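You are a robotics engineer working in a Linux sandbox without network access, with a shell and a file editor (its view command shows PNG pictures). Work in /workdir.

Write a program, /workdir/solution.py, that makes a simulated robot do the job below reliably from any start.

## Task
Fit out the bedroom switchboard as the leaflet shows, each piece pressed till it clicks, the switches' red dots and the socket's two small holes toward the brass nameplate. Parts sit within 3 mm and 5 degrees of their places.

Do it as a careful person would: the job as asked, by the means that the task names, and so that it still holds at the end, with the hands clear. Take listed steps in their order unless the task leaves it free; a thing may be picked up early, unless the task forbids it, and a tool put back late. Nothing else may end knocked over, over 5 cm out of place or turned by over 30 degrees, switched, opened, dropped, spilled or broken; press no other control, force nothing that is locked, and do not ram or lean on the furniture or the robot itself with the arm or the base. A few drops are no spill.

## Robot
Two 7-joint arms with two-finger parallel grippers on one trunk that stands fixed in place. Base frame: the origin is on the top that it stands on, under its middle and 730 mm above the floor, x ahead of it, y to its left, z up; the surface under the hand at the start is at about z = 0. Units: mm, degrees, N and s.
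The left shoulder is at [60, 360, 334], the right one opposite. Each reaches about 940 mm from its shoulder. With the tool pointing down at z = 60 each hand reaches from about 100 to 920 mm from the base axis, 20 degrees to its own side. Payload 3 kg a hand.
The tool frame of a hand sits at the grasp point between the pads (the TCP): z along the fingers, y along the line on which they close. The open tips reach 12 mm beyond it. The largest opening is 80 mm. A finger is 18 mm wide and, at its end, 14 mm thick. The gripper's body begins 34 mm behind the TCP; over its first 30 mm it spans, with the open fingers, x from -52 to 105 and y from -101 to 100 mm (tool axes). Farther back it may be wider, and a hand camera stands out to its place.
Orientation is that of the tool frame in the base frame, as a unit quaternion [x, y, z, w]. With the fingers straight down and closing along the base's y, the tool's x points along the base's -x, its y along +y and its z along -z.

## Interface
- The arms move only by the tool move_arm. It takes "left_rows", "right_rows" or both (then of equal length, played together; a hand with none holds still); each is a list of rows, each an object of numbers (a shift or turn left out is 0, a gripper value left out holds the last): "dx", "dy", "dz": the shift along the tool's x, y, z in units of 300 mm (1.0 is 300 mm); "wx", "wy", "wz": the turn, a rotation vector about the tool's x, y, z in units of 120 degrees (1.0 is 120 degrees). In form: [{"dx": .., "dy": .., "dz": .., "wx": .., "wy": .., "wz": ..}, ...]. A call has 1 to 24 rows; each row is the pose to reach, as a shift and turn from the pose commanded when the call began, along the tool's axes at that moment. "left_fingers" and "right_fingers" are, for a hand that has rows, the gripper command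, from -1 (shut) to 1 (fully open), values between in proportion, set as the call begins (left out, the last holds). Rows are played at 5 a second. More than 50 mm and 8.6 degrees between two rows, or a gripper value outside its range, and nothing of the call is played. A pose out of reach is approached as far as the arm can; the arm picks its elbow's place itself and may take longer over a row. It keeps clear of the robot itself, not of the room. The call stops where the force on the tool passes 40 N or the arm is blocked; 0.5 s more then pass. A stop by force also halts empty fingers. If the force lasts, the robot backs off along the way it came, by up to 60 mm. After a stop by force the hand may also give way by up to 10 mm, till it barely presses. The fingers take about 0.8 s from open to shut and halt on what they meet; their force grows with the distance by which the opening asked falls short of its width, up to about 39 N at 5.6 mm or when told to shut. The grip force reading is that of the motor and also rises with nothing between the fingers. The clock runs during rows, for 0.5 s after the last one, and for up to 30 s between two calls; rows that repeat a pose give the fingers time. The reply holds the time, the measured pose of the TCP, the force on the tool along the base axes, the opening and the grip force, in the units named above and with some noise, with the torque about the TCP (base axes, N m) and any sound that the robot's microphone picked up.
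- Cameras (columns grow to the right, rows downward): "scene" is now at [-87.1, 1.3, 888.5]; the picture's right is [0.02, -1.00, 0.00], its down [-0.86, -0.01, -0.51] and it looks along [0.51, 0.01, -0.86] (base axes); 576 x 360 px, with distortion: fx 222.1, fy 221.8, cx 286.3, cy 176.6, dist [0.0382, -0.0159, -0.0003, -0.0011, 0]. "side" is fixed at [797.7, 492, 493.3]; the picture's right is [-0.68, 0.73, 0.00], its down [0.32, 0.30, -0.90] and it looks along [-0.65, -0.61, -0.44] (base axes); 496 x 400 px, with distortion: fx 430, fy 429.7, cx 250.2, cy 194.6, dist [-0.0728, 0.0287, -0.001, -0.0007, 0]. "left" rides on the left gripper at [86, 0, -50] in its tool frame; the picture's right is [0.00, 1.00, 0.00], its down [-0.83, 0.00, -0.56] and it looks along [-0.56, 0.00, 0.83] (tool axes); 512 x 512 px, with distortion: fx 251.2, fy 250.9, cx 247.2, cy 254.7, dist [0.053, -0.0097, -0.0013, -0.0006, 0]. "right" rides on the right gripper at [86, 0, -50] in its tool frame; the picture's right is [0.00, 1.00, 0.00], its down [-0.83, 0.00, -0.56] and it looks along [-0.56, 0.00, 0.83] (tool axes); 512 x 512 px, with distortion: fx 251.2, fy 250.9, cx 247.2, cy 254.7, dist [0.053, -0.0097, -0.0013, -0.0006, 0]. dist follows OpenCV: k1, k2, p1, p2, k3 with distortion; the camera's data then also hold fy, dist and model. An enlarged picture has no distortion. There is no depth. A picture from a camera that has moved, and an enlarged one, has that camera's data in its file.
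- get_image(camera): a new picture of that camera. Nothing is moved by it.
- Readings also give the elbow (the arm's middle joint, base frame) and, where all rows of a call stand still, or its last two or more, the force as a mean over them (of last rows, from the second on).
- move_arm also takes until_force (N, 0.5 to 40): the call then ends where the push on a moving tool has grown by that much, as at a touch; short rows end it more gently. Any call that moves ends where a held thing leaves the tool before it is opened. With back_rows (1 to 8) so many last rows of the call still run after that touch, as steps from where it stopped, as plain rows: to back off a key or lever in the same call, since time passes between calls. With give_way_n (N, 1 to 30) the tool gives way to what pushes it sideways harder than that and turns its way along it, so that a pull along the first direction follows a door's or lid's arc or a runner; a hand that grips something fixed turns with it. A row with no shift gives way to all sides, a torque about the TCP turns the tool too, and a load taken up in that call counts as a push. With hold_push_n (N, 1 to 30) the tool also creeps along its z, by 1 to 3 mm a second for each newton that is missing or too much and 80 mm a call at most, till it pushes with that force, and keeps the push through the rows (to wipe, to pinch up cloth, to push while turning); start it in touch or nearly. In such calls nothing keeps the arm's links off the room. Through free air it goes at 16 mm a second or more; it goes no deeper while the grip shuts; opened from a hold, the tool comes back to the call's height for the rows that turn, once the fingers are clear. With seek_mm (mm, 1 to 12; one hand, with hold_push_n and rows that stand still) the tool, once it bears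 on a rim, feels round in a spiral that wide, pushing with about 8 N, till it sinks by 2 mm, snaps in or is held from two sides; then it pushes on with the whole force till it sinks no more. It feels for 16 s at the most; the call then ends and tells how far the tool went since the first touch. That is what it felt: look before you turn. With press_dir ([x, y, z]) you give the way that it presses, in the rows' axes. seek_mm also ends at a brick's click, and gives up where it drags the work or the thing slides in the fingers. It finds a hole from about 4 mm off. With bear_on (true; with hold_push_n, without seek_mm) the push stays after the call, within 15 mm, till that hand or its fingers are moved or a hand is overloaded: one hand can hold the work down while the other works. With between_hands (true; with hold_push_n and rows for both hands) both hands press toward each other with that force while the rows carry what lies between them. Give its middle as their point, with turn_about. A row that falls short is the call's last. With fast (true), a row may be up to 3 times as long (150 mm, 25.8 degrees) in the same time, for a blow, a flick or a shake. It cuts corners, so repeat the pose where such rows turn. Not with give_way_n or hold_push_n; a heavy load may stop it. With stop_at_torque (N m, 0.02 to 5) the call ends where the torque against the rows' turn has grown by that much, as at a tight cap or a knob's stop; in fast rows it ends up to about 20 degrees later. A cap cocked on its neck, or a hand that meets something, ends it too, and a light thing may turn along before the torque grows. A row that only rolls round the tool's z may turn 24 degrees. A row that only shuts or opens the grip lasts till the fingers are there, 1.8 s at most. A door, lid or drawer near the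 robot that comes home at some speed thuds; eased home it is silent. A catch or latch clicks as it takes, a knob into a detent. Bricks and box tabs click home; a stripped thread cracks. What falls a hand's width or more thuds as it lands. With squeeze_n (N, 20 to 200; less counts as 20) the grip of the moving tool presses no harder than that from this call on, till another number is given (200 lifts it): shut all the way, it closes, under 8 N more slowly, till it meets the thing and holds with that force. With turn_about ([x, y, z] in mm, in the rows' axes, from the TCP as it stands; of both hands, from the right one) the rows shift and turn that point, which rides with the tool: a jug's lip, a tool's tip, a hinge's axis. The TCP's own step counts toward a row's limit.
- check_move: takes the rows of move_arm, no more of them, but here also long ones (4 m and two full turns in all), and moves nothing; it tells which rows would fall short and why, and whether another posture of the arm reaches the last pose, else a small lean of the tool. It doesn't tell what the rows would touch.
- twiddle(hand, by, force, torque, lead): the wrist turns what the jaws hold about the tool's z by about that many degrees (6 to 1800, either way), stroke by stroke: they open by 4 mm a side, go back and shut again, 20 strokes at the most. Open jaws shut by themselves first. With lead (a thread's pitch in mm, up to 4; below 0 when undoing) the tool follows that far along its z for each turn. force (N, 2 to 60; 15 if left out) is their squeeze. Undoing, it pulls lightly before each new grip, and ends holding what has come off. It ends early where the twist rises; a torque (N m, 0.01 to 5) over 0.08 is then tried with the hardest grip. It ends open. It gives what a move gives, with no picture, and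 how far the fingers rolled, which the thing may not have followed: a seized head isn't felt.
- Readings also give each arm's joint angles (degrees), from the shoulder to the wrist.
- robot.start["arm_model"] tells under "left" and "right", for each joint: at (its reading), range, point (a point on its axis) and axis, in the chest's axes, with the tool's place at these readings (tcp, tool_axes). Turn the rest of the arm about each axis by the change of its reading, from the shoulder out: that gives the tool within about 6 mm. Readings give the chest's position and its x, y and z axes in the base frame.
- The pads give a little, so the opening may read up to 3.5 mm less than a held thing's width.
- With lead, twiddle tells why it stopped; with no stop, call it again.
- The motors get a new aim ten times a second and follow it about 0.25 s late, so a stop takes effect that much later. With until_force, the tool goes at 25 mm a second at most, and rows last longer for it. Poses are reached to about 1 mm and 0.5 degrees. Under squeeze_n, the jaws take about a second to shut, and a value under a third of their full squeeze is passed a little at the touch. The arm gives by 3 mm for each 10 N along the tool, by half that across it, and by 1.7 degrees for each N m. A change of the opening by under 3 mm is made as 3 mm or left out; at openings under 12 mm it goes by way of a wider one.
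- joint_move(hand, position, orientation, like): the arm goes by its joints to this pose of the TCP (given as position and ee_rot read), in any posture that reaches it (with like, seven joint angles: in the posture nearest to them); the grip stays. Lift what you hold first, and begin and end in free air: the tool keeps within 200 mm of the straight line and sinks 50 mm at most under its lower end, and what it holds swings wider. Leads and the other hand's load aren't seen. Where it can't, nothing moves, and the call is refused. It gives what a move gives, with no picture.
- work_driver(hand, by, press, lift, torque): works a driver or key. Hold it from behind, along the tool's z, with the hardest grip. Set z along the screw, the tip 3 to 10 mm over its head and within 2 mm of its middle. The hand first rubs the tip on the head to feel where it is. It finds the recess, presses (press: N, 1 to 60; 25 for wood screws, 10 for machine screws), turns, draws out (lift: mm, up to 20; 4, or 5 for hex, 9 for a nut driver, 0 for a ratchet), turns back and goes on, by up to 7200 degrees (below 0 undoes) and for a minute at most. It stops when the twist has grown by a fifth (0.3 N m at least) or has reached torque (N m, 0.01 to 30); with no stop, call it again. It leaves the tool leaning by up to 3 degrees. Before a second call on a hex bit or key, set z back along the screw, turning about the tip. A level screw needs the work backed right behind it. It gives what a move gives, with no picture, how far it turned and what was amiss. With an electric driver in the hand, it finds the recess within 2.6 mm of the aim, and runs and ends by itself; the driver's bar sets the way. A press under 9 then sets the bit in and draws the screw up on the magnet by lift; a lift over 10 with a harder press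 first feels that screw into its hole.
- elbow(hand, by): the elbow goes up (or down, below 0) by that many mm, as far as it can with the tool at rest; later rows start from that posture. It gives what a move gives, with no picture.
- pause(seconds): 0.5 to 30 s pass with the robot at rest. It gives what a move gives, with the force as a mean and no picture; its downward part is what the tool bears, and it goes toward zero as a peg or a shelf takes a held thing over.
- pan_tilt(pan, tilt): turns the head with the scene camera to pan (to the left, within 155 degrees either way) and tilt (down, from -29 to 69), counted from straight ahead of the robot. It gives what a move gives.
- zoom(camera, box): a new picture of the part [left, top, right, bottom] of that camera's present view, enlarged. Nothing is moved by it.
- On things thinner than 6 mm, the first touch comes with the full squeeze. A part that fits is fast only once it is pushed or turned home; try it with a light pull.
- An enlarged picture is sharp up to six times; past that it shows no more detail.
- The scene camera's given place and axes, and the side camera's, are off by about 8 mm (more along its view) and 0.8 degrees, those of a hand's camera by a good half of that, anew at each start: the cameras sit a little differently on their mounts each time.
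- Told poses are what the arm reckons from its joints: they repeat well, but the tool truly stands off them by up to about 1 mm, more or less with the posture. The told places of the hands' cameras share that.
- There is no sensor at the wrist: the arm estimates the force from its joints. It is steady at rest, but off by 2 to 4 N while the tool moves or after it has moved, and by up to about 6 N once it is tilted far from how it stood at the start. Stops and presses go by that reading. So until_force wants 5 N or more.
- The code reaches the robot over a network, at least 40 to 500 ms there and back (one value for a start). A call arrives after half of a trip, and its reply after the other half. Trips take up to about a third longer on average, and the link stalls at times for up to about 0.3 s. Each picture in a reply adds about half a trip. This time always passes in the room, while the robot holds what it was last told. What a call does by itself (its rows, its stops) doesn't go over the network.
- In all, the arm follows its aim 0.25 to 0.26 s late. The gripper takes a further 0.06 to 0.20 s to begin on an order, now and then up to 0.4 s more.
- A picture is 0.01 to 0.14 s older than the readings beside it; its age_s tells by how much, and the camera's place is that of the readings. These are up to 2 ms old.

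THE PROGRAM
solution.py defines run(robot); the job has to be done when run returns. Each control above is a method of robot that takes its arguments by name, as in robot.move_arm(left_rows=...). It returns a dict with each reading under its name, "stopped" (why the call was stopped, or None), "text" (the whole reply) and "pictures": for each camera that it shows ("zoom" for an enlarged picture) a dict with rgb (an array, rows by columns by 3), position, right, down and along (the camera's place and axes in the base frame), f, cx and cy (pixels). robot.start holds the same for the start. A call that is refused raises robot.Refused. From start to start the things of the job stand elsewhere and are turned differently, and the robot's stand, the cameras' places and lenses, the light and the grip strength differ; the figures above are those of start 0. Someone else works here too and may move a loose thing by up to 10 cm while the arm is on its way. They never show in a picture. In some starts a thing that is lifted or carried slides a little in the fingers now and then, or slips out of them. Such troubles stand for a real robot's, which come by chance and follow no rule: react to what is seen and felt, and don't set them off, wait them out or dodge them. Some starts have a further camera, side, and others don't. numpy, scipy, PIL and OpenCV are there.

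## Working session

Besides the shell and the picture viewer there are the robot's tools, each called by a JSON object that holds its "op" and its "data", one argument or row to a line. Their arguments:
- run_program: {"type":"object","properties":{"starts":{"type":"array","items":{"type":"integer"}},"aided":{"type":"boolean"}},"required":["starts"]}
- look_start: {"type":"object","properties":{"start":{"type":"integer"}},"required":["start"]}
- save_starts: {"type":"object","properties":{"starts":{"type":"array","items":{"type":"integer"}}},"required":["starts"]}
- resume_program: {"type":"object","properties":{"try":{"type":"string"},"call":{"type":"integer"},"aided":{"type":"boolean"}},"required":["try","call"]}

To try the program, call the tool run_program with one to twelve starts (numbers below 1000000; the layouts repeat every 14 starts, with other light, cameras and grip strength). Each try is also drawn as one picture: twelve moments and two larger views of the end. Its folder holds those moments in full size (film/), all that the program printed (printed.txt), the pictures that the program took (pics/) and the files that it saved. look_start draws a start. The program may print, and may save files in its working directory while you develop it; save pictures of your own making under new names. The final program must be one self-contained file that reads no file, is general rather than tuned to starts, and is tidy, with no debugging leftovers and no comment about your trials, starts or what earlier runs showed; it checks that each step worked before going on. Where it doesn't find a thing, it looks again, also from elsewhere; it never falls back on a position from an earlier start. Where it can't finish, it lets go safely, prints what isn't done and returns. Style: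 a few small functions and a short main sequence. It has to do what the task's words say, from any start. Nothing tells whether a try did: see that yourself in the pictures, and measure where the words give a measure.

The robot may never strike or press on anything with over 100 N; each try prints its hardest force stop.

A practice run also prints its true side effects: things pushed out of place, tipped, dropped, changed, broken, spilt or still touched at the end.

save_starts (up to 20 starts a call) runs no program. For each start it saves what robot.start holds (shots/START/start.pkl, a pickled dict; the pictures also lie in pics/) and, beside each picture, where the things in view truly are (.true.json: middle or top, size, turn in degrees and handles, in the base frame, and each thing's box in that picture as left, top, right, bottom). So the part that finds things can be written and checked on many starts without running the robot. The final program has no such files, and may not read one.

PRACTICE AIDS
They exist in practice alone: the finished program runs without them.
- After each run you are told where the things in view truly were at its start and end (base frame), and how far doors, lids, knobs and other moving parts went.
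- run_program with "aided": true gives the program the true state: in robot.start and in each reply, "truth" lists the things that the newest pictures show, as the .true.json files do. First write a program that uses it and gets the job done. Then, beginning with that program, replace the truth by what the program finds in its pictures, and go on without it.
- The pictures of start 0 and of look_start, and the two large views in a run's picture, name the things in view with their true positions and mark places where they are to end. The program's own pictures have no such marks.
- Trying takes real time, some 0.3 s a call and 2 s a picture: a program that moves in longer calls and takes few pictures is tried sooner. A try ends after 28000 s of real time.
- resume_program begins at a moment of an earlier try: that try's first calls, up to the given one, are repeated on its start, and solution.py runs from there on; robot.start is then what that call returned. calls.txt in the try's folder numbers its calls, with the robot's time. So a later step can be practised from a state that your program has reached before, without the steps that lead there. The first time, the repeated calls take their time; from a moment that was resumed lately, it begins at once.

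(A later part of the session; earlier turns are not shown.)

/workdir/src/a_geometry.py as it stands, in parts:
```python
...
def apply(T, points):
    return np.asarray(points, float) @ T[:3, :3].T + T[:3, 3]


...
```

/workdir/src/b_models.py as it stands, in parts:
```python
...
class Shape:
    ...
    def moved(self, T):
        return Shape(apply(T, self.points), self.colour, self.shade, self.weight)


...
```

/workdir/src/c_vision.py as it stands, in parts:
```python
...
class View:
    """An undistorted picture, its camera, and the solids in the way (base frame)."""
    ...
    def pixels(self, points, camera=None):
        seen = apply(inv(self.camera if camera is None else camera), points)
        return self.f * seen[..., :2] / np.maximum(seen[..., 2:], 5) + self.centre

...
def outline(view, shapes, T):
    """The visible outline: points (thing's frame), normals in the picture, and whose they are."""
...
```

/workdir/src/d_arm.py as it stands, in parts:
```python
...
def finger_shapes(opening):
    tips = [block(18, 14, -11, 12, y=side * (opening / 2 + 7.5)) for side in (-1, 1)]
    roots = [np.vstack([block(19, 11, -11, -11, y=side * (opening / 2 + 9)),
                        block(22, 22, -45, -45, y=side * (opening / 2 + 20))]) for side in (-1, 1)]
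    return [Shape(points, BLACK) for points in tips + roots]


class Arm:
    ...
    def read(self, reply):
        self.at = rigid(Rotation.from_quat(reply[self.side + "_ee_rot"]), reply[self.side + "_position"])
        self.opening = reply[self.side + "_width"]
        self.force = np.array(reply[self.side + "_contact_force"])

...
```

```bash
cd /workdir && ls -la . src dev runs && cat src/a_geometry.py src/b_models.py
```

```text
.:
total 56
drwxr-xr-x  8 agent agent  4096 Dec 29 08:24 .
drwxr-xr-x 22 root  root   4096 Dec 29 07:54 ..
drwxr-xr-x  2 agent agent  4096 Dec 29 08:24 dev
drwxr-xr-x  2 agent agent  4096 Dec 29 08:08 pics
drwxr-xr-x 12 agent agent  4096 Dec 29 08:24 runs
drwxr-xr-x 16 agent agent  4096 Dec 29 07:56 shots
-rw-r--r--  1 agent agent 22472 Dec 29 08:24 solution.py
drwxr-xr-x  2 agent agent  4096 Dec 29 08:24 src
drwxr-xr-x  3 agent agent  4096 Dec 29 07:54 start0

dev:
total 60
drwxr-xr-x 2 agent agent 4096 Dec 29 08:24 .
drwxr-xr-x 8 agent agent 4096 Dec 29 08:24 ..
-rw-r--r-- 1 agent agent 2864 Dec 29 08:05 base.py
-rw-r--r-- 1 agent agent  985 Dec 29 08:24 collect.py
-rw-r--r-- 1 agent agent 4550 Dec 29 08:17 core0.py
-rw-r--r-- 1 agent agent 1242 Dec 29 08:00 leaf.py
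-rw-r--r-- 1 agent agent  967 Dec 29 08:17 m1.py
-rw-r--r-- 1 agent agent 2290 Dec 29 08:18 m2.py
-rw-r--r-- 1 agent agent 1224 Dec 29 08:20 m3.py
-rw-r--r-- 1 agent agent  176 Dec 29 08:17 mount006.npy
-rw-r--r-- 1 agent agent  176 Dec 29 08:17 mount007.npy
-rw-r--r-- 1 agent agent 1349 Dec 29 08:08 ortho.py
-rw-r--r-- 1 agent agent 1136 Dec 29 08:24 rec.py
-rw-r--r-- 1 agent agent  595 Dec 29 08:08 sheet.py

runs:
total 48
drwxr-xr-x 12 agent agent 4096 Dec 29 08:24 .
drwxr-xr-x  8 agent agent 4096 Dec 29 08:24 ..
drwxr-xr-x  3 agent agent 4096 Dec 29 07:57 002_start9
drwxr-xr-x  4 agent agent 4096 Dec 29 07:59 003_start0
drwxr-xr-x  4 agent agent 4096 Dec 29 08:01 004_start13
drwxr-xr-x  4 agent agent 4096 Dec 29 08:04 005_start0
drwxr-xr-x  4 agent agent 4096 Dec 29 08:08 006_start0
drwxr-xr-x  4 agent agent 4096 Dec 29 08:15 007_start0
drwxr-xr-x  4 agent agent 4096 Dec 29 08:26 008_start1
drwxr-xr-x  4 agent agent 4096 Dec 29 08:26 008_start11
drwxr-xr-x  4 agent agent 4096 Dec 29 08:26 008_start4
drwxr-xr-x  4 agent agent 4096 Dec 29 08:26 008_start6

src:
total 40
drwxr-xr-x 2 agent agent 4096 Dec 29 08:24 .
drwxr-xr-x 8 agent agent 4096 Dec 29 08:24 ..
-rw-r--r-- 1 agent agent 1678 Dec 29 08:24 a_geometry.py
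-rw-r--r-- 1 agent agent 4677 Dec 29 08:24 b_models.py
-rw-r--r-- 1 agent agent 8680 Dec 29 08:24 c_vision.py
-rw-r--r-- 1 agent agent 5316 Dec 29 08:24 d_arm.py
"""Fit out the bedroom switchboard as its leaflet shows.

Every thing is a set of convex shapes whose outline is fitted to the edges in the
hand cameras' pictures. A piece goes straight to its seat where one hand reaches
both, else by way of a free spot on the table. Lengths are in mm, angles in degrees.
"""
from dataclasses import dataclass, field
from itertools import product

import cv2
import numpy as np
from numpy.linalg import inv, norm
from scipy.optimize import least_squares
from scipy.spatial import ConvexHull
from scipy.spatial.transform import Rotation


class Setback(Exception):
    """A step did not work out; it may be tried again after a new look."""


# ---------------------------------------------------------------- poses (4 x 4)

def rigid(rotation, position):
    T = np.eye(4)
    T[:3, :3], T[:3, 3] = rotation.as_matrix(), position
    return T


def pose(x=0, y=0, z=0, yaw=0, pitch=0):
    return rigid(Rotation.from_euler("ZY", [yaw, pitch], degrees=True), (x, y, z))


def hand_pose(x, y, z, yaw, lean=0):
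    """Fingers down; a lean points them toward the side that the camera is on."""
    return pose(x, y, z, yaw, 180 + lean)


def twist(v):
    return rigid(Rotation.from_rotvec(v[3:6], degrees=True), v[:3])


def untwist(T):
    return np.r_[T[:3, 3], Rotation.from_matrix(T[:3, :3]).as_rotvec(degrees=True)]


def apply(T, points):
    return np.asarray(points, float) @ T[:3, :3].T + T[:3, 3]


def raised(T, dz):
    return pose(z=dz) @ T


def heading(T):
    return np.degrees(np.arctan2(-T[0, 1], T[1, 1]))


def near(A, B, mm, degrees):
    gap = untwist(inv(A) @ B)
    return norm(gap[:3]) <= mm and norm(gap[3:]) <= degrees


# ---------------------------------------------------------------- the things

WHITE, GREY, BLACK = (225, 225, 225), (120, 120, 138), (22, 23, 26)
RED, YELLOW, BRASS = (210, 32, 32), (222, 188, 45), (175, 135, 45)
CREAM, SHADE, COAL = (226, 223, 203), (108, 106, 94), (48, 48, 56)
BROWN, MAHOGANY, GREEN = (118, 80, 46), (66, 32, 30), (30, 135, 50)
MAT, WOOD = (68, 122, 98), (128, 85, 58)


@dataclass(eq=False)
class Shape:
    """A convex solid or a flat patch."""
    points: np.ndarray
    colour: tuple
    shade: int = 0          # +1: brighter than what lies round it, -1: darker
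    weight: float = 1.0     # how far its outline is trusted
    mark: bool = False      # tells its thing from others, so it has to be seen

    def __post_init__(self):
        flat = np.linalg.matrix_rank(self.points - self.points[0], 1e-3) < 3
        self.planes = None if flat else np.unique(ConvexHull(self.points).equations.round(4), axis=0)

    def moved(self, T):
        return Shape(apply(T, self.points), self.colour, self.shade, self.weight)


def block(width, depth, low, high, x=0, y=0, radius=0):
    corners = np.array(list(product((-1, 1), repeat=3)))[:, None]
    ball = np.array([d for d in product(range(3), repeat=3) if 1 in d], float)
    ball = radius * ball / norm(ball, axis=1)[:, None] if radius else np.zeros((1, 3))
    half = np.array([width, depth, high - low]) / 2 - radius
    return (corners * (half + ball)).reshape(-1, 3) + (x, y, (low + high) / 2)


def lathe(*rings, x=0, y=0):
    a = np.linspace(0, 2 * np.pi, 24, endpoint=False)
    return np.vstack([np.c_[x + r * np.cos(a), y + r * np.sin(a), 0 * a + z] for r, z in rings])


def module(width, colour, *features, radius=1):
    body = np.vstack([block(width - 3.6, 38.7, 3, 20), block(width - 5.6, 36.7, 0, 0)])
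    flange = Shape(block(width, 45, 20, 32, radius=radius), colour, int(colour == WHITE), mark=True)
    return [Shape(body, BLACK, -1), flange, *features]


def frame_bar(axis, side):
    """One of the cover frame's four bars, with the lead-in on its lower inner edge."""
    outer, inner = np.array([125, 30]), (104.2, 23.5)
    section = [(outer[axis], 0), (outer[axis], 9), (inner[axis], 9), (inner[axis], 3), (inner[axis] + 1, 0)]
    points = np.array([(side * a, end * outer[1 - axis], z) for a, z in section for end in (-1, 1)], float)
    return Shape(points[:, (axis, 1 - axis, 2)], BROWN)


ROCKER = np.vstack([block(17, 0, 32, 36.7, y=-17), block(17, 0, 32, 32.4, y=17)])
DOT = apply(pose(0, -11.3, 36.5, 90, 7), lathe((3.55, 0)))
SHAPES = {
    "socket": module(45.2, WHITE, *[Shape(lathe((r, 32), x=x, y=y), SHADE, -1, mark=True)
                                    for r, x, y in ((3, -9.5, -9), (3, 9.5, -9), (4, 0, 12.5))], radius=0),
    "regulator": module(45.2, GREY, Shape(lathe((2.95, 32), (2.95, 41), (2.1, 42)), BRASS, mark=True)),
    "indicator": module(22.3, WHITE, Shape(block(13.8, 25.8, 32, 34.8, radius=0.5), RED, -1, mark=True)),
    "bell": module(22.3, GREY, Shape(lathe((8, 32), (8, 34.6), (7, 35.5)), YELLOW, mark=True)),
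    "switch": module(22.3, WHITE, Shape(ROCKER, WHITE, weight=0), Shape(DOT, RED, -1, mark=True)),
    "frame": [frame_bar(axis, side) for axis in (0, 1) for side in (-1, 1)],
    "knob": [Shape(lathe((15, 0), (14.5, 17)), COAL, -1, mark=True)],
    "light": [*[Shape(lathe((1.5, 0), (2.45, 2), (2.45, 15), x=x), BRASS, weight=0.3) for x in (-9.5, 9.5)],
              Shape(block(36.2, 24.2, 15, 37, radius=3.1), WHITE, 1, mark=True),
              Shape(lathe((7.5, 37), (13.3, 52), (13, 59.5), (5, 67)), GREEN, weight=0.5, mark=True)],
}

# The leaflet's steps: what goes where on the board (x along it, -y toward the nameplate).
STEPS = [("socket", pose(-34.5, 0, 32)), ("regulator", pose(80.5, 0, 32)),
         ("indicator", pose(-92, 0, 32)), ("bell", pose(23, 0, 32)),
         ("switch", pose(-69, 0, 32)), ("switch", pose(0, 0, 32)), ("switch", pose(46, 0, 32)),
         ("frame", pose(0, 0, 52)), ("knob", pose(80.5, 0, 64.5)), ("light", pose(-34.5, -9, 49))]


def board_shapes(done):
    """The switchboard with its first few pieces in place."""
    shapes = [Shape(block(290, 110, 0, 18), MAHOGANY, weight=0),
              Shape(block(70, 14, 18.8, 18.8, y=-42.5), YELLOW, 1),
              Shape(block(250, 60, 18, 52), CREAM, 1)]
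    for kind, seat in STEPS[done:7]:
        width = np.ptp(SHAPES[kind][0].points[:, 0]) + 1
        shapes.append(Shape(block(width, 39.7, 52, 52, x=seat[0, 3]), SHADE, -1))
    return shapes + [shape.moved(seat) for kind, seat in STEPS[:done] for shape in SHAPES[kind]]


def cloud(shapes, T=np.eye(4)):
    return apply(T, np.vstack([shape.points for shape in shapes]))
```

```bash
cd /workdir && cat src/c_vision.py src/d_arm.py dev/rec.py dev/collect.py; nproc; free -g
```

```text
# ---------------------------------------------------------------- seeing

def camera_pose(picture):
    axes = np.c_[picture["right"], picture["down"], picture["along"]]
    return rigid(Rotation.from_matrix(axes), picture["position"])


def tone(rgb):
    return np.sqrt(np.float32(rgb) / 255)


class View:
    """An undistorted picture, its camera, and the solids in the way (base frame)."""

    def __init__(self, picture, mount, blockers):
        self.image = cv2.GaussianBlur(tone(picture["rgb"]), (0, 0), 1.0)
        self.f, self.centre = picture["f"], np.array([picture["cx"], picture["cy"]])
        self.told = camera_pose(picture)
        self.camera = self.told @ mount
        self.blockers = blockers

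    def pixels(self, points, camera=None):
        seen = apply(inv(self.camera if camera is None else camera), points)
        return self.f * seen[..., :2] / np.maximum(seen[..., 2:], 5) + self.centre

    def sample(self, pixels):
        return cv2.remap(self.image, np.float32(pixels), None, cv2.INTER_LINEAR, borderMode=cv2.BORDER_REPLICATE)

    def inside(self, pixels):
        return ((pixels > 6) & (pixels < np.array(self.image.shape[1::-1]) - 7)).all(-1)


def hidden(points, eye, planes):
    """Which of the points lie behind the convex solid, seen from the eye?"""
    ends = points + (eye - points) / norm(eye - points, axis=1)[:, None]
    a = planes[:, :3] @ eye + planes[:, 3] - 0.25
    b = ends @ planes[:, :3].T + planes[:, 3] - 0.25
    t = a / np.where(a == b, 1e-9, a - b)
    return np.where(a >= b, t, 0).max(1).clip(0) < np.where(a < b, t, 1).min(1).clip(max=1)


def rim(view, shape, T):
    """Evenly spaced points (thing's frame) on a shape's outline, with their outward normals."""
    corners = view.pixels(apply(T, shape.points))
    depth = apply(inv(view.camera) @ T, shape.points)[:, 2].clip(5)
    a = cv2.convexHull(np.float32(corners), returnPoints=False)[:, 0]
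    b = np.roll(a, -1)
    side = corners[b] - corners[a]
    length = norm(side, axis=1) + 1e-9
    run = np.r_[0, np.cumsum(length)]
    count = int(np.clip(run[-1] / 7, 16, 1500))
    along = (np.arange(count) + 0.5) * run[-1] / count
    k = np.searchsorted(run, along) - 1
    t = (along - run[k]) / length[k]
    t = (t * depth[a[k]] / (t * depth[a[k]] + (1 - t) * depth[b[k]]))[:, None]
    return shape.points[a[k]] * (1 - t) + shape.points[b[k]] * t, side[k, ::-1] * (1, -1) / length[k, None]


def outline(view, shapes, T):
    """The visible outline: points (thing's frame), normals in the picture, and whose they are."""
    rims = [(*rim(view, shape, T), k) for k, shape in enumerate(shapes) if shape.weight]
    points, normals = (np.vstack([r[i] for r in rims]) for i in (0, 1))
    owner = np.concatenate([np.full(len(r[0]), r[2]) for r in rims])
    eye = view.camera[:3, 3]
    seen = view.inside(view.pixels(apply(T, points)))
    for k, shape in enumerate(shapes):
        if shape.planes is not None:
            test = seen & (owner != k)
            seen[test] = ~hidden(points[test], apply(inv(T), eye), shape.planes)
    for shape in view.blockers:
        if shape.planes is not None:
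            seen[seen] = ~hidden(apply(T, points[seen]), eye, shape.planes)
    return points[seen], normals[seen], owner[seen]


@dataclass
class Match:
    """Points of an outline and the picture's edges next to them."""
    points: np.ndarray
    normals: np.ndarray
    owner: np.ndarray
    edges: np.ndarray
    weight: np.ndarray
    scale: float            # pixels per mm

    def gaps(self, view, T, camera=None):
        return ((view.pixels(apply(T, self.points), camera) - self.edges) * self.normals).sum(1) / self.scale


def match(view, shapes, T, reach):
    """Find the best edge within `reach` mm across each point of the outline."""
    points, normals, owner = outline(view, shapes, T)
    if len(points) < 12:
        raise Setback("too little of the thing is in view")
    pixels = view.pixels(apply(T, points))
    scale = view.f / np.median(apply(inv(view.camera) @ T, points)[:, 2])
    span = max(3, int(reach * scale))
    steps = np.arange(-span - 2, span + 3)
    lines = pixels[:, None] + steps[:, None] * normals[:, None]
    profile = sum(view.sample(lines + k * normals[:, None, ::-1] * (1, -1)) for k in (-2, 0, 2)) / 3
    slope = profile[:, 2:] - profile[:, :-2]
    strength = norm(slope, axis=2)
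    strength[np.array([s.shade for s in shapes])[owner, None] * slope.sum(2) > 0] *= 0.2
    before, at, after = strength[:, :-2], strength[:, 1:-1], strength[:, 2:]
    merit = (at >= np.maximum(np.maximum(before, after), 0.02)) * at / (at + 0.06)
    best = np.arange(len(points)), (merit * np.exp(-(steps[2:-2] / span) ** 2)).argmax(1)
    shift = (before - after)[best] / (2 * (before - 2 * at + after)[best] - 1e-9)
    edges = pixels + (steps[2:-2][best[1]] + shift.clip(-0.5, 0.5))[:, None] * normals
    weight = merit[best] * np.array([s.weight for s in shapes])[owner]
    return Match(points, normals, owner, edges, weight, scale)


def adjust(views, shapes, place, slack, reach, start=None):
    """Fit numbers x, of expected sizes `slack`, so that the outline meets the edges.

    place(x, view) gives the thing's pose and the camera's for that view."""
    x = np.zeros(len(slack)) if start is None else start / slack

    def misfit(x):
        gaps = [m.weight * m.gaps(v, *place(x * slack, v)) for v, m in zip(views, matches)]
        return np.concatenate(gaps + [0.25 * x])

    for mm in np.geomspace(reach, 0.7, 6):
        matches = []
        for view in views:
            T, view.camera = place(x * slack, view)
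            matches.append(match(view, shapes, T, mm))
        x = least_squares(misfit, x, loss="cauchy", f_scale=mm / 4, max_nfev=6).x
    return x * slack


def support(view, shapes, T):
    """From 0 to 1: how well the picture bears out the thing, each of its marks included."""
    m = match(view, shapes, T, 1.5)
    good = (m.weight > 0) & (abs(m.gaps(view, T)) < max(0.5, 1.2 / m.scale))
    inner = view.sample((m.edges - max(2, m.scale) * m.normals)[None])[0]
    scores = [good.mean()]
    for k, shape in enumerate(shapes):
        own = m.owner == k
        if shape.mark and own.sum() >= 8:
            seen, paint = np.median(inner[own], axis=0), tone(shape.colour)
            tint = norm(seen / norm(seen) - paint / norm(paint))
            scores.append(min(good[own].mean() + 0.15, 1.5 - tint / 0.2))
    return min(scores)


def fit(view, shapes, guess, slack, reach=4, axes=None, starts=((0,) * 6,)):
    """The best supported pose near the guess, and its support.

    The slack counts along and about `axes` (a pose; by default upright, at the guess)."""
    axes = pose(*guess[:3, 3]) if axes is None else axes
    best = guess, 0.0

    def place(x, view):
        return axes @ twist(x) @ inv(axes) @ guess, view.camera

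    for start in starts:
        try:
            T = place(adjust([view], shapes, place, np.array(slack, float), reach, np.array(start, float)), view)[0]
            best = max(best, (T, support(view, shapes, T)), key=lambda found: found[1])
        except Setback:
            continue
        if best[1] > 0.85:
            break
    return best


# The table is searched in a plan of 1 mm cells, rows along y and columns along x.
PLAN_CORNER, PLAN_SIZE = np.array([-60, -680]), (800, 1360)


def plan_cells(points):
    return np.round(np.asarray(points)[..., :2] - PLAN_CORNER).astype(np.int32)


def plan_view(view, z):
    """The picture laid onto the level z, and which cells it shows."""
    x, y = np.meshgrid(*(np.arange(n) + c for n, c in zip(PLAN_SIZE, PLAN_CORNER)))
    pixels = view.pixels(np.dstack([x, y, np.full(x.shape, z)]))
    shown = np.full(view.image.shape[:2], 1, np.uint8)
    for shape in view.blockers:
        cv2.fillConvexPoly(shown, cv2.convexHull(np.int32(view.pixels(shape.points))), 0)
    return view.sample(pixels), cv2.remap(shown, np.float32(pixels), None, cv2.INTER_NEAREST) > 0


def template(shapes, T, ground):
    """The thing drawn from above, on a rim of ground, and the mask of what is drawn."""
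    half = int(norm(cloud(shapes, T)[:, :2], axis=1).max()) + 8
    paint, mask = np.full((2 * half + 1,) * 2 + (3,), ground, np.uint8), np.zeros((2 * half + 1,) * 2, np.uint8)
    for shape in sorted(shapes, key=lambda s: apply(T, s.points)[:, 2].max()):
        hull = cv2.convexHull(np.int32(8 * (apply(T, shape.points)[:, :2] + half)))
        cv2.fillConvexPoly(paint, hull, shape.colour, cv2.LINE_AA, 3)
        cv2.fillConvexPoly(mask, hull, 1, cv2.LINE_8, 3)
    return cv2.GaussianBlur(tone(paint), (0, 0), 1.2), np.float32(cv2.dilate(mask, np.ones((13, 13), np.uint8)))


# ---------------------------------------------------------------- the arms

TRAVEL = 135        # height of the grasp point on its way across the table


def finger_shapes(opening):
    tips = [block(18, 14, -11, 12, y=side * (opening / 2 + 7.5)) for side in (-1, 1)]
    roots = [np.vstack([block(19, 11, -11, -11, y=side * (opening / 2 + 9)),
                        block(22, 22, -45, -45, y=side * (opening / 2 + 20))]) for side in (-1, 1)]
    return [Shape(points, BLACK) for points in tips + roots]


class Arm:
    def __init__(self, robot, side):
        self.robot, self.side, self.sign = robot, side, 1 if side == "left" else -1
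        start = robot.start
        self.shoulder = np.add(start["chest position"], start["arm_model"][side]["point"][0])
        self.read(start)
        self.aim = self.at                                  # the pose last commanded
        self.lens = start["pictures"][side]
        self.eye = inv(self.at) @ camera_pose(self.lens)    # the camera in the tool's frame
        self.mount = np.eye(4)                              # how the camera truly sits, from that
        self.parked = False

    def read(self, reply):
        self.at = rigid(Rotation.from_quat(reply[self.side + "_ee_rot"]), reply[self.side + "_position"])
        self.opening = reply[self.side + "_width"]
        self.force = np.array(reply[self.side + "_contact_force"])

    def play(self, poses, **options):
        """Pass through these poses; the reply of the last call comes back."""
        for k in range(0, len(poses), 24):
            steps = [untwist(inv(self.aim) @ T) / np.repeat([300, 120], 3) for T in poses[k:k + 24]]
            rows = [dict(zip(("dx", "dy", "dz", "wx", "wy", "wz"), step.tolist())) for step in steps]
            reply = self.robot.move_arm(**{self.side + "_rows": rows}, **options)
            self.read(reply)
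            self.aim = self.at if reply["stopped"] else poses[k:k + 24][-1]
            if reply["stopped"]:
                break
        return reply

    def swing(self, T):
        """The hand's heading from its arm's direction, within what the wrist can turn."""
        out = T[:2, 3] - self.shoulder[:2]
        bearing = np.degrees(np.arctan2(out[1], out[0]))
        low = -226 if self.sign > 0 else -134
        return (heading(T) - bearing - low) % 360 + low, bearing

    def wrist(self, T):
        """The wrist's centre, from the shoulder."""
        flange = T[:3, 3] - 207 * T[:3, 2] - self.shoulder
        out = flange * (1, 1, 0)
        out -= (out @ T[:3, 2]) * T[:3, 2]
        return flange - 88 * out / norm(out)

    def path(self, A, B, step=40):
        """Poses from A to B that keep the wrist off the shoulder and within its turn."""
        turn = sum(self.swing(B)) - sum(self.swing(A))
        rest = untwist(inv(A) @ pose(yaw=-turn) @ B)[3:]
        poses = []
        for t in np.linspace(0, 1, 200):
            T = pose(yaw=t * turn) @ A @ twist(np.r_[0, 0, 0, t * rest])
            T[:3, 3] = (1 - t) * A[:3, 3] + t * B[:3, 3]
            wrist = self.wrist(T)[:2]
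            T[:2, 3] += wrist / norm(wrist) * max(0, 225 - norm(wrist)) * min(1, 8 * t, 8 - 8 * t)
            poses.append(T)
        gaps = [untwist(inv(P) @ Q) for P, Q in zip(poses, poses[1:])]
        run = np.cumsum([0] + [max(norm(g[:3]) / step, norm(g[3:]) / 7) for g in gaps])
        marks = np.linspace(0, run[-1], int(run[-1]) + 2)[1:-1]
        return [poses[k] for k in np.searchsorted(run, marks)] + [B]

    def move(self, T, step=40, **options):
        return self.play(self.path(self.aim, T, step) + [T], **options)

    def travel(self, T):
        """Up, across and down to T."""
        self.parked = False
        up, over = (raised(P, max(0, TRAVEL - P[2, 3])) for P in (self.aim, T))
        legs = [self.path(A, B) for A, B in ((self.aim, up), (up, over), (over, T)) if not near(A, B, 0.1, 0.1)]
        self.play(sum(legs, []) + [T])
        if not near(self.at, T, 5, 3):
            raise Setback(f"the {self.side} hand did not get where it was sent")

    def park(self):
        if not self.parked:
            self.travel(hand_pose(self.shoulder[0] + 200, self.shoulder[1] + self.sign * 330, 260, self.sign * 30))
            self.parked = True

    def grip(self, opening):
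        self.play([self.aim] * 6, **{self.side + "_fingers": float(np.clip(opening / 40 - 1, -1, 1))})

    def look(self, points=None, margin=8):
        """A picture enlarged on these points (base frame), or all that the camera sees."""
        size = np.array(self.lens["rgb"].shape[1::-1])
        low, high = np.zeros(2), size
        if points is not None:
            seen = apply(inv(self.at @ self.eye @ self.mount), points)
            pixels = self.lens["f"] * seen[:, :2] / seen[:, 2:].clip(20) + (self.lens["cx"], self.lens["cy"])
            pad = margin * self.lens["f"] / max(np.median(seen[:, 2]), 20)
            low, high = (pixels.min(0) - pad).clip(0, size), (pixels.max(0) + pad).clip(0, size)
        side = min(max(*(high - low), 86), *size)
        corner = ((low + high - side) / 2).clip(0, size - side)
        reply = self.robot.zoom(camera=self.side, box=np.r_[corner, corner + side].tolist())
        return View(reply["pictures"]["zoom"], self.mount, [s.moved(self.at) for s in finger_shapes(self.opening)])




# ---- recorder (development only)
import pickle as _pk
np.set_printoptions(precision=2, suppress=True, linewidth=200)
LOG = []
_view_init, _look = View.__init__, Arm.look
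def _init(self, picture, mount, blockers):
    _view_init(self, picture, mount, blockers); self.picture = picture
View.__init__ = _init
def _rec_look(self, *a, **k):
    v = _look(self, *a, **k); v.n = len(LOG)
    LOG.append(dict(picture=v.picture, mount=self.mount, at=self.at, opening=self.opening, side=self.side, fits=[], truth=TRUTH[0]))
    return v
Arm.look = _rec_look
TRUTH = [None]
class Spy:
    def __init__(s, r): s.r, s.start, s.Refused, s.n = r, r.start, r.Refused, 0
    def __getattr__(s, name):
        def call(**k):
            out = getattr(s.r, name)(**k); s.n += 1
            if 'truth' in out: TRUTH[0] = out['truth']
            if out.get('stopped') or 'heard' in out: print('   call', s.n, 't', out.get('time'), 'stopped:', (out.get('stopped') or '')[:90], '| heard:', out.get('heard'))
            return out
        return call
_run = run
def run(robot):
    try: _run(Spy(robot))
    finally: _pk.dump(LOG, open('log.pkl', 'wb'))
def run(robot):
    arms = [Arm(robot, 'left'), Arm(robot, 'right')]
    B = [t for t in robot.start['truth'] if t['name'] == 'empty switchboard'][0]
    B = pose(*B['centre'][:2], 0, B['yaw'])
    for a in arms:
        a.move(raised(a.aim, 50)); a.park()
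    for a in arms:
        for y in (a.sign * 290, -30):
            a.travel(hand_pose(350, y, 250, 0, 34)); a.look()
            print(a.side, untwist(inv(a.aim) @ a.at))
            for t in TRUTH[0]:
                if abs(t['centre'][1] - y) < 230 and 'board ' not in t['name'] and t['name'] not in ('cover board', 'module board'):
                    w, d, h = t['size']; a.look(apply(pose(*t['centre'], t['yaw']), block(w, d, -h / 2, h / 2)), 14); LOG[-1]['thing'] = t
        for yaw in (90, 180):
            T = hand_pose(B[0, 3] + 50, B[1, 3] - a.sign * 20, 150, -a.sign * yaw); a.travel(T); a.look(cloud(board_shapes(0), B)); LOG[-1]['cal'] = 1
            print(a.side, untwist(inv(a.aim) @ a.at))
        a.park()
2
               total        used        free      shared  buff/cache   available
Mem:               3           0           3           0           0           3
Swap:              0           0           0
```

```bash
cd /workdir && cat dev/sheet.py && cat > dev/lib.py <<'EOF'
import glob, pickle, sys, time
exec(''.join(open(f).read() for f in sorted(glob.glob('/workdir/src/[a-z]_*.py'))))
np.set_printoptions(precision=2, suppress=True, linewidth=200)
from PIL import Image
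def load(run):
    return pickle.load(open(glob.glob(f'/workdir/runs/{run}/log.pkl')[0], 'rb'))
def view_of(e, mount=None):
    return View(e['picture'], e['mount'] if mount is None else mount, [s.moved(e['at']) for s in finger_shapes(e['opening'])])
def draw(e, v, items, size=None):
    im = np.ascontiguousarray(e['picture']['rgb']).copy()
    k = 1 if size is None else size / im.shape[0]
    im = cv2.resize(im, None, fx=k, fy=k, interpolation=cv2.INTER_CUBIC)
    for shapes, T in items:
        p, n, o = outline(v, shapes, T)
        for q in v.pixels(apply(T, p)):
            cv2.circle(im, tuple(np.int32(((q + .5) * k - .5) * 8)), 8, (255, 0, 255), -1, cv2.LINE_AA, 3)
    return im
def sheet(ims, path, cols=4, size=400, labels=None):
    ims = [cv2.resize(i, (size, size), interpolation=cv2.INTER_AREA) for i in ims]
    if labels:
        for i, l in zip(ims, labels): cv2.putText(i, str(l), (4, 16), 0, 0.5, (255, 255, 0), 1, cv2.LINE_AA)
    while len(ims) % cols: ims.append(np.zeros_like(ims[0]))
    Image.fromarray(np.vstack([np.hstack(ims[i:i + cols]) for i in range(0, len(ims), cols)])).save(path)
EOF
cat > dev/t1.py <<'EOF'
exec(open('/workdir/dev/lib.py').read())
ims=[];lab=[]
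for s in (1,4,6,11):
    L=load(f'008_start{s}')
    for i,e in enumerate(L):
        if 'thing' not in e and 'cal' not in e:
            ims.append(e['picture']['rgb']); lab.append(f"{s} {i} {e['side']} {e['picture']['rgb'].shape} f{e['picture']['f']:.0f}")
sheet(ims,'pics/a.png',4,420,lab)
print(L[0]['truth'])
EOF
python3 dev/t1.py
```

```text
import sys,pickle,glob,numpy as np,cv2
run=sorted(glob.glob('runs/*'))[-1] if sys.argv[1]=='last' else glob.glob('runs/%s*'%sys.argv[1])[0]
S=pickle.load(open(run+'/shots.pkl','rb'))
idx=eval(sys.argv[2]) if len(sys.argv)>2 else range(len(S))
n=int(sys.argv[3]) if len(sys.argv)>3 else 3
ims=[]
for i in idx:
    m=cv2.resize(S[i]['rgb'],(512,512)).copy(); cv2.putText(m,f"{i} {S[i]['tag']}",(5,20),0,.6,(255,255,0),2); ims.append(m)
while len(ims)%n: ims.append(ims[0]*0)
cv2.imwrite('pics/sheet.png',np.vstack([np.hstack(ims[i:i+n]) for i in range(0,len(ims),n)])[...,::-1])
print(run,len(S))
[{'name': 'empty switchboard', 'centre': [208.0, -68.0, 26.0], 'size': [290.0, 110.0, 52.0], 'yaw': -92.0, 'tilt': 0, 'foot_top_z': [0.0, 52.0]}, {'name': 'indicator module', 'centre': [373.0, 265.0, 26.0], 'size': [22.0, 45.0, 35.0], 'yaw': -94.0, 'tilt': 0, 'foot_top_z': [8.0, 43.0]}, {'name': 'bell module', 'centre': [200.0, 238.0, 26.0], 'size': [22.0, 45.0, 36.0], 'yaw': -94.0, 'tilt': 0, 'foot_top_z': [8.0, 44.0]}, {'name': 'socket module', 'centre': [289.0, 281.0, 24.0], 'size': [45.0, 45.0, 32.0], 'yaw': -94.0, 'tilt': 0, 'foot_top_z': [8.0, 40.0]}, {'name': 'regulator module', 'centre': [281.0, 182.0, 29.0], 'size': [45.0, 45.0, 42.0], 'yaw': -94.0, 'tilt': 0, 'foot_top_z': [8.0, 50.0]}, {'name': 'switch module', 'centre': [206.0, 308.0, 27.0], 'size': [22.0, 45.0, 37.0], 'yaw': -94.0, 'tilt': 0, 'foot_top_z': [8.0, 45.0]}, {'name': 'switch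 module', 'centre': [195.0, 168.0, 27.0], 'size': [22.0, 45.0, 37.0], 'yaw': 86.0, 'tilt': 0, 'foot_top_z': [8.0, 45.0]}, {'name': 'switch module', 'centre': [367.0, 185.0, 27.0], 'size': [22.0, 45.0, 37.0], 'yaw': -94.0, 'tilt': 0, 'foot_top_z': [8.0, 45.0]}, {'name': 'cover frame', 'centre': [299.0, -332.0, 21.0], 'size': [250.0, 60.0, 9.0], 'yaw': 9.0, 'tilt': 0, 'foot_top_z': [16.0, 25.0]}, {'name': 'fan knob', 'centre': [255.0, -435.0, 17.0], 'size': [31.0, 31.0, 17.0], 'yaw': -81.0, 'tilt': 0, 'foot_top_z': [8.0, 25.0]}, {'name': 'night light', 'centre': [398.0, -412.0, 45.0], 'size': [36.0, 27.0, 67.0], 'yaw': -81.0, 'tilt': 0, 'foot_top_z': [11.0, 78.0]}, {'name': 'module board', 'centre': [285.0, 231.0, 4.0], 'size': [220.0, 260.0, 8.0], 'yaw': -94.0, 'tilt': 0, 'foot_top_z': [0.0, 8.0]}, {'name': 'cover board', 'centre': [306.0, -376.0, 13.0], 'size': [200.0, 270.0, 26.0], 'yaw': -81.0, 'tilt': 0, 'foot_top_z': [0.0, 26.0]}]
```

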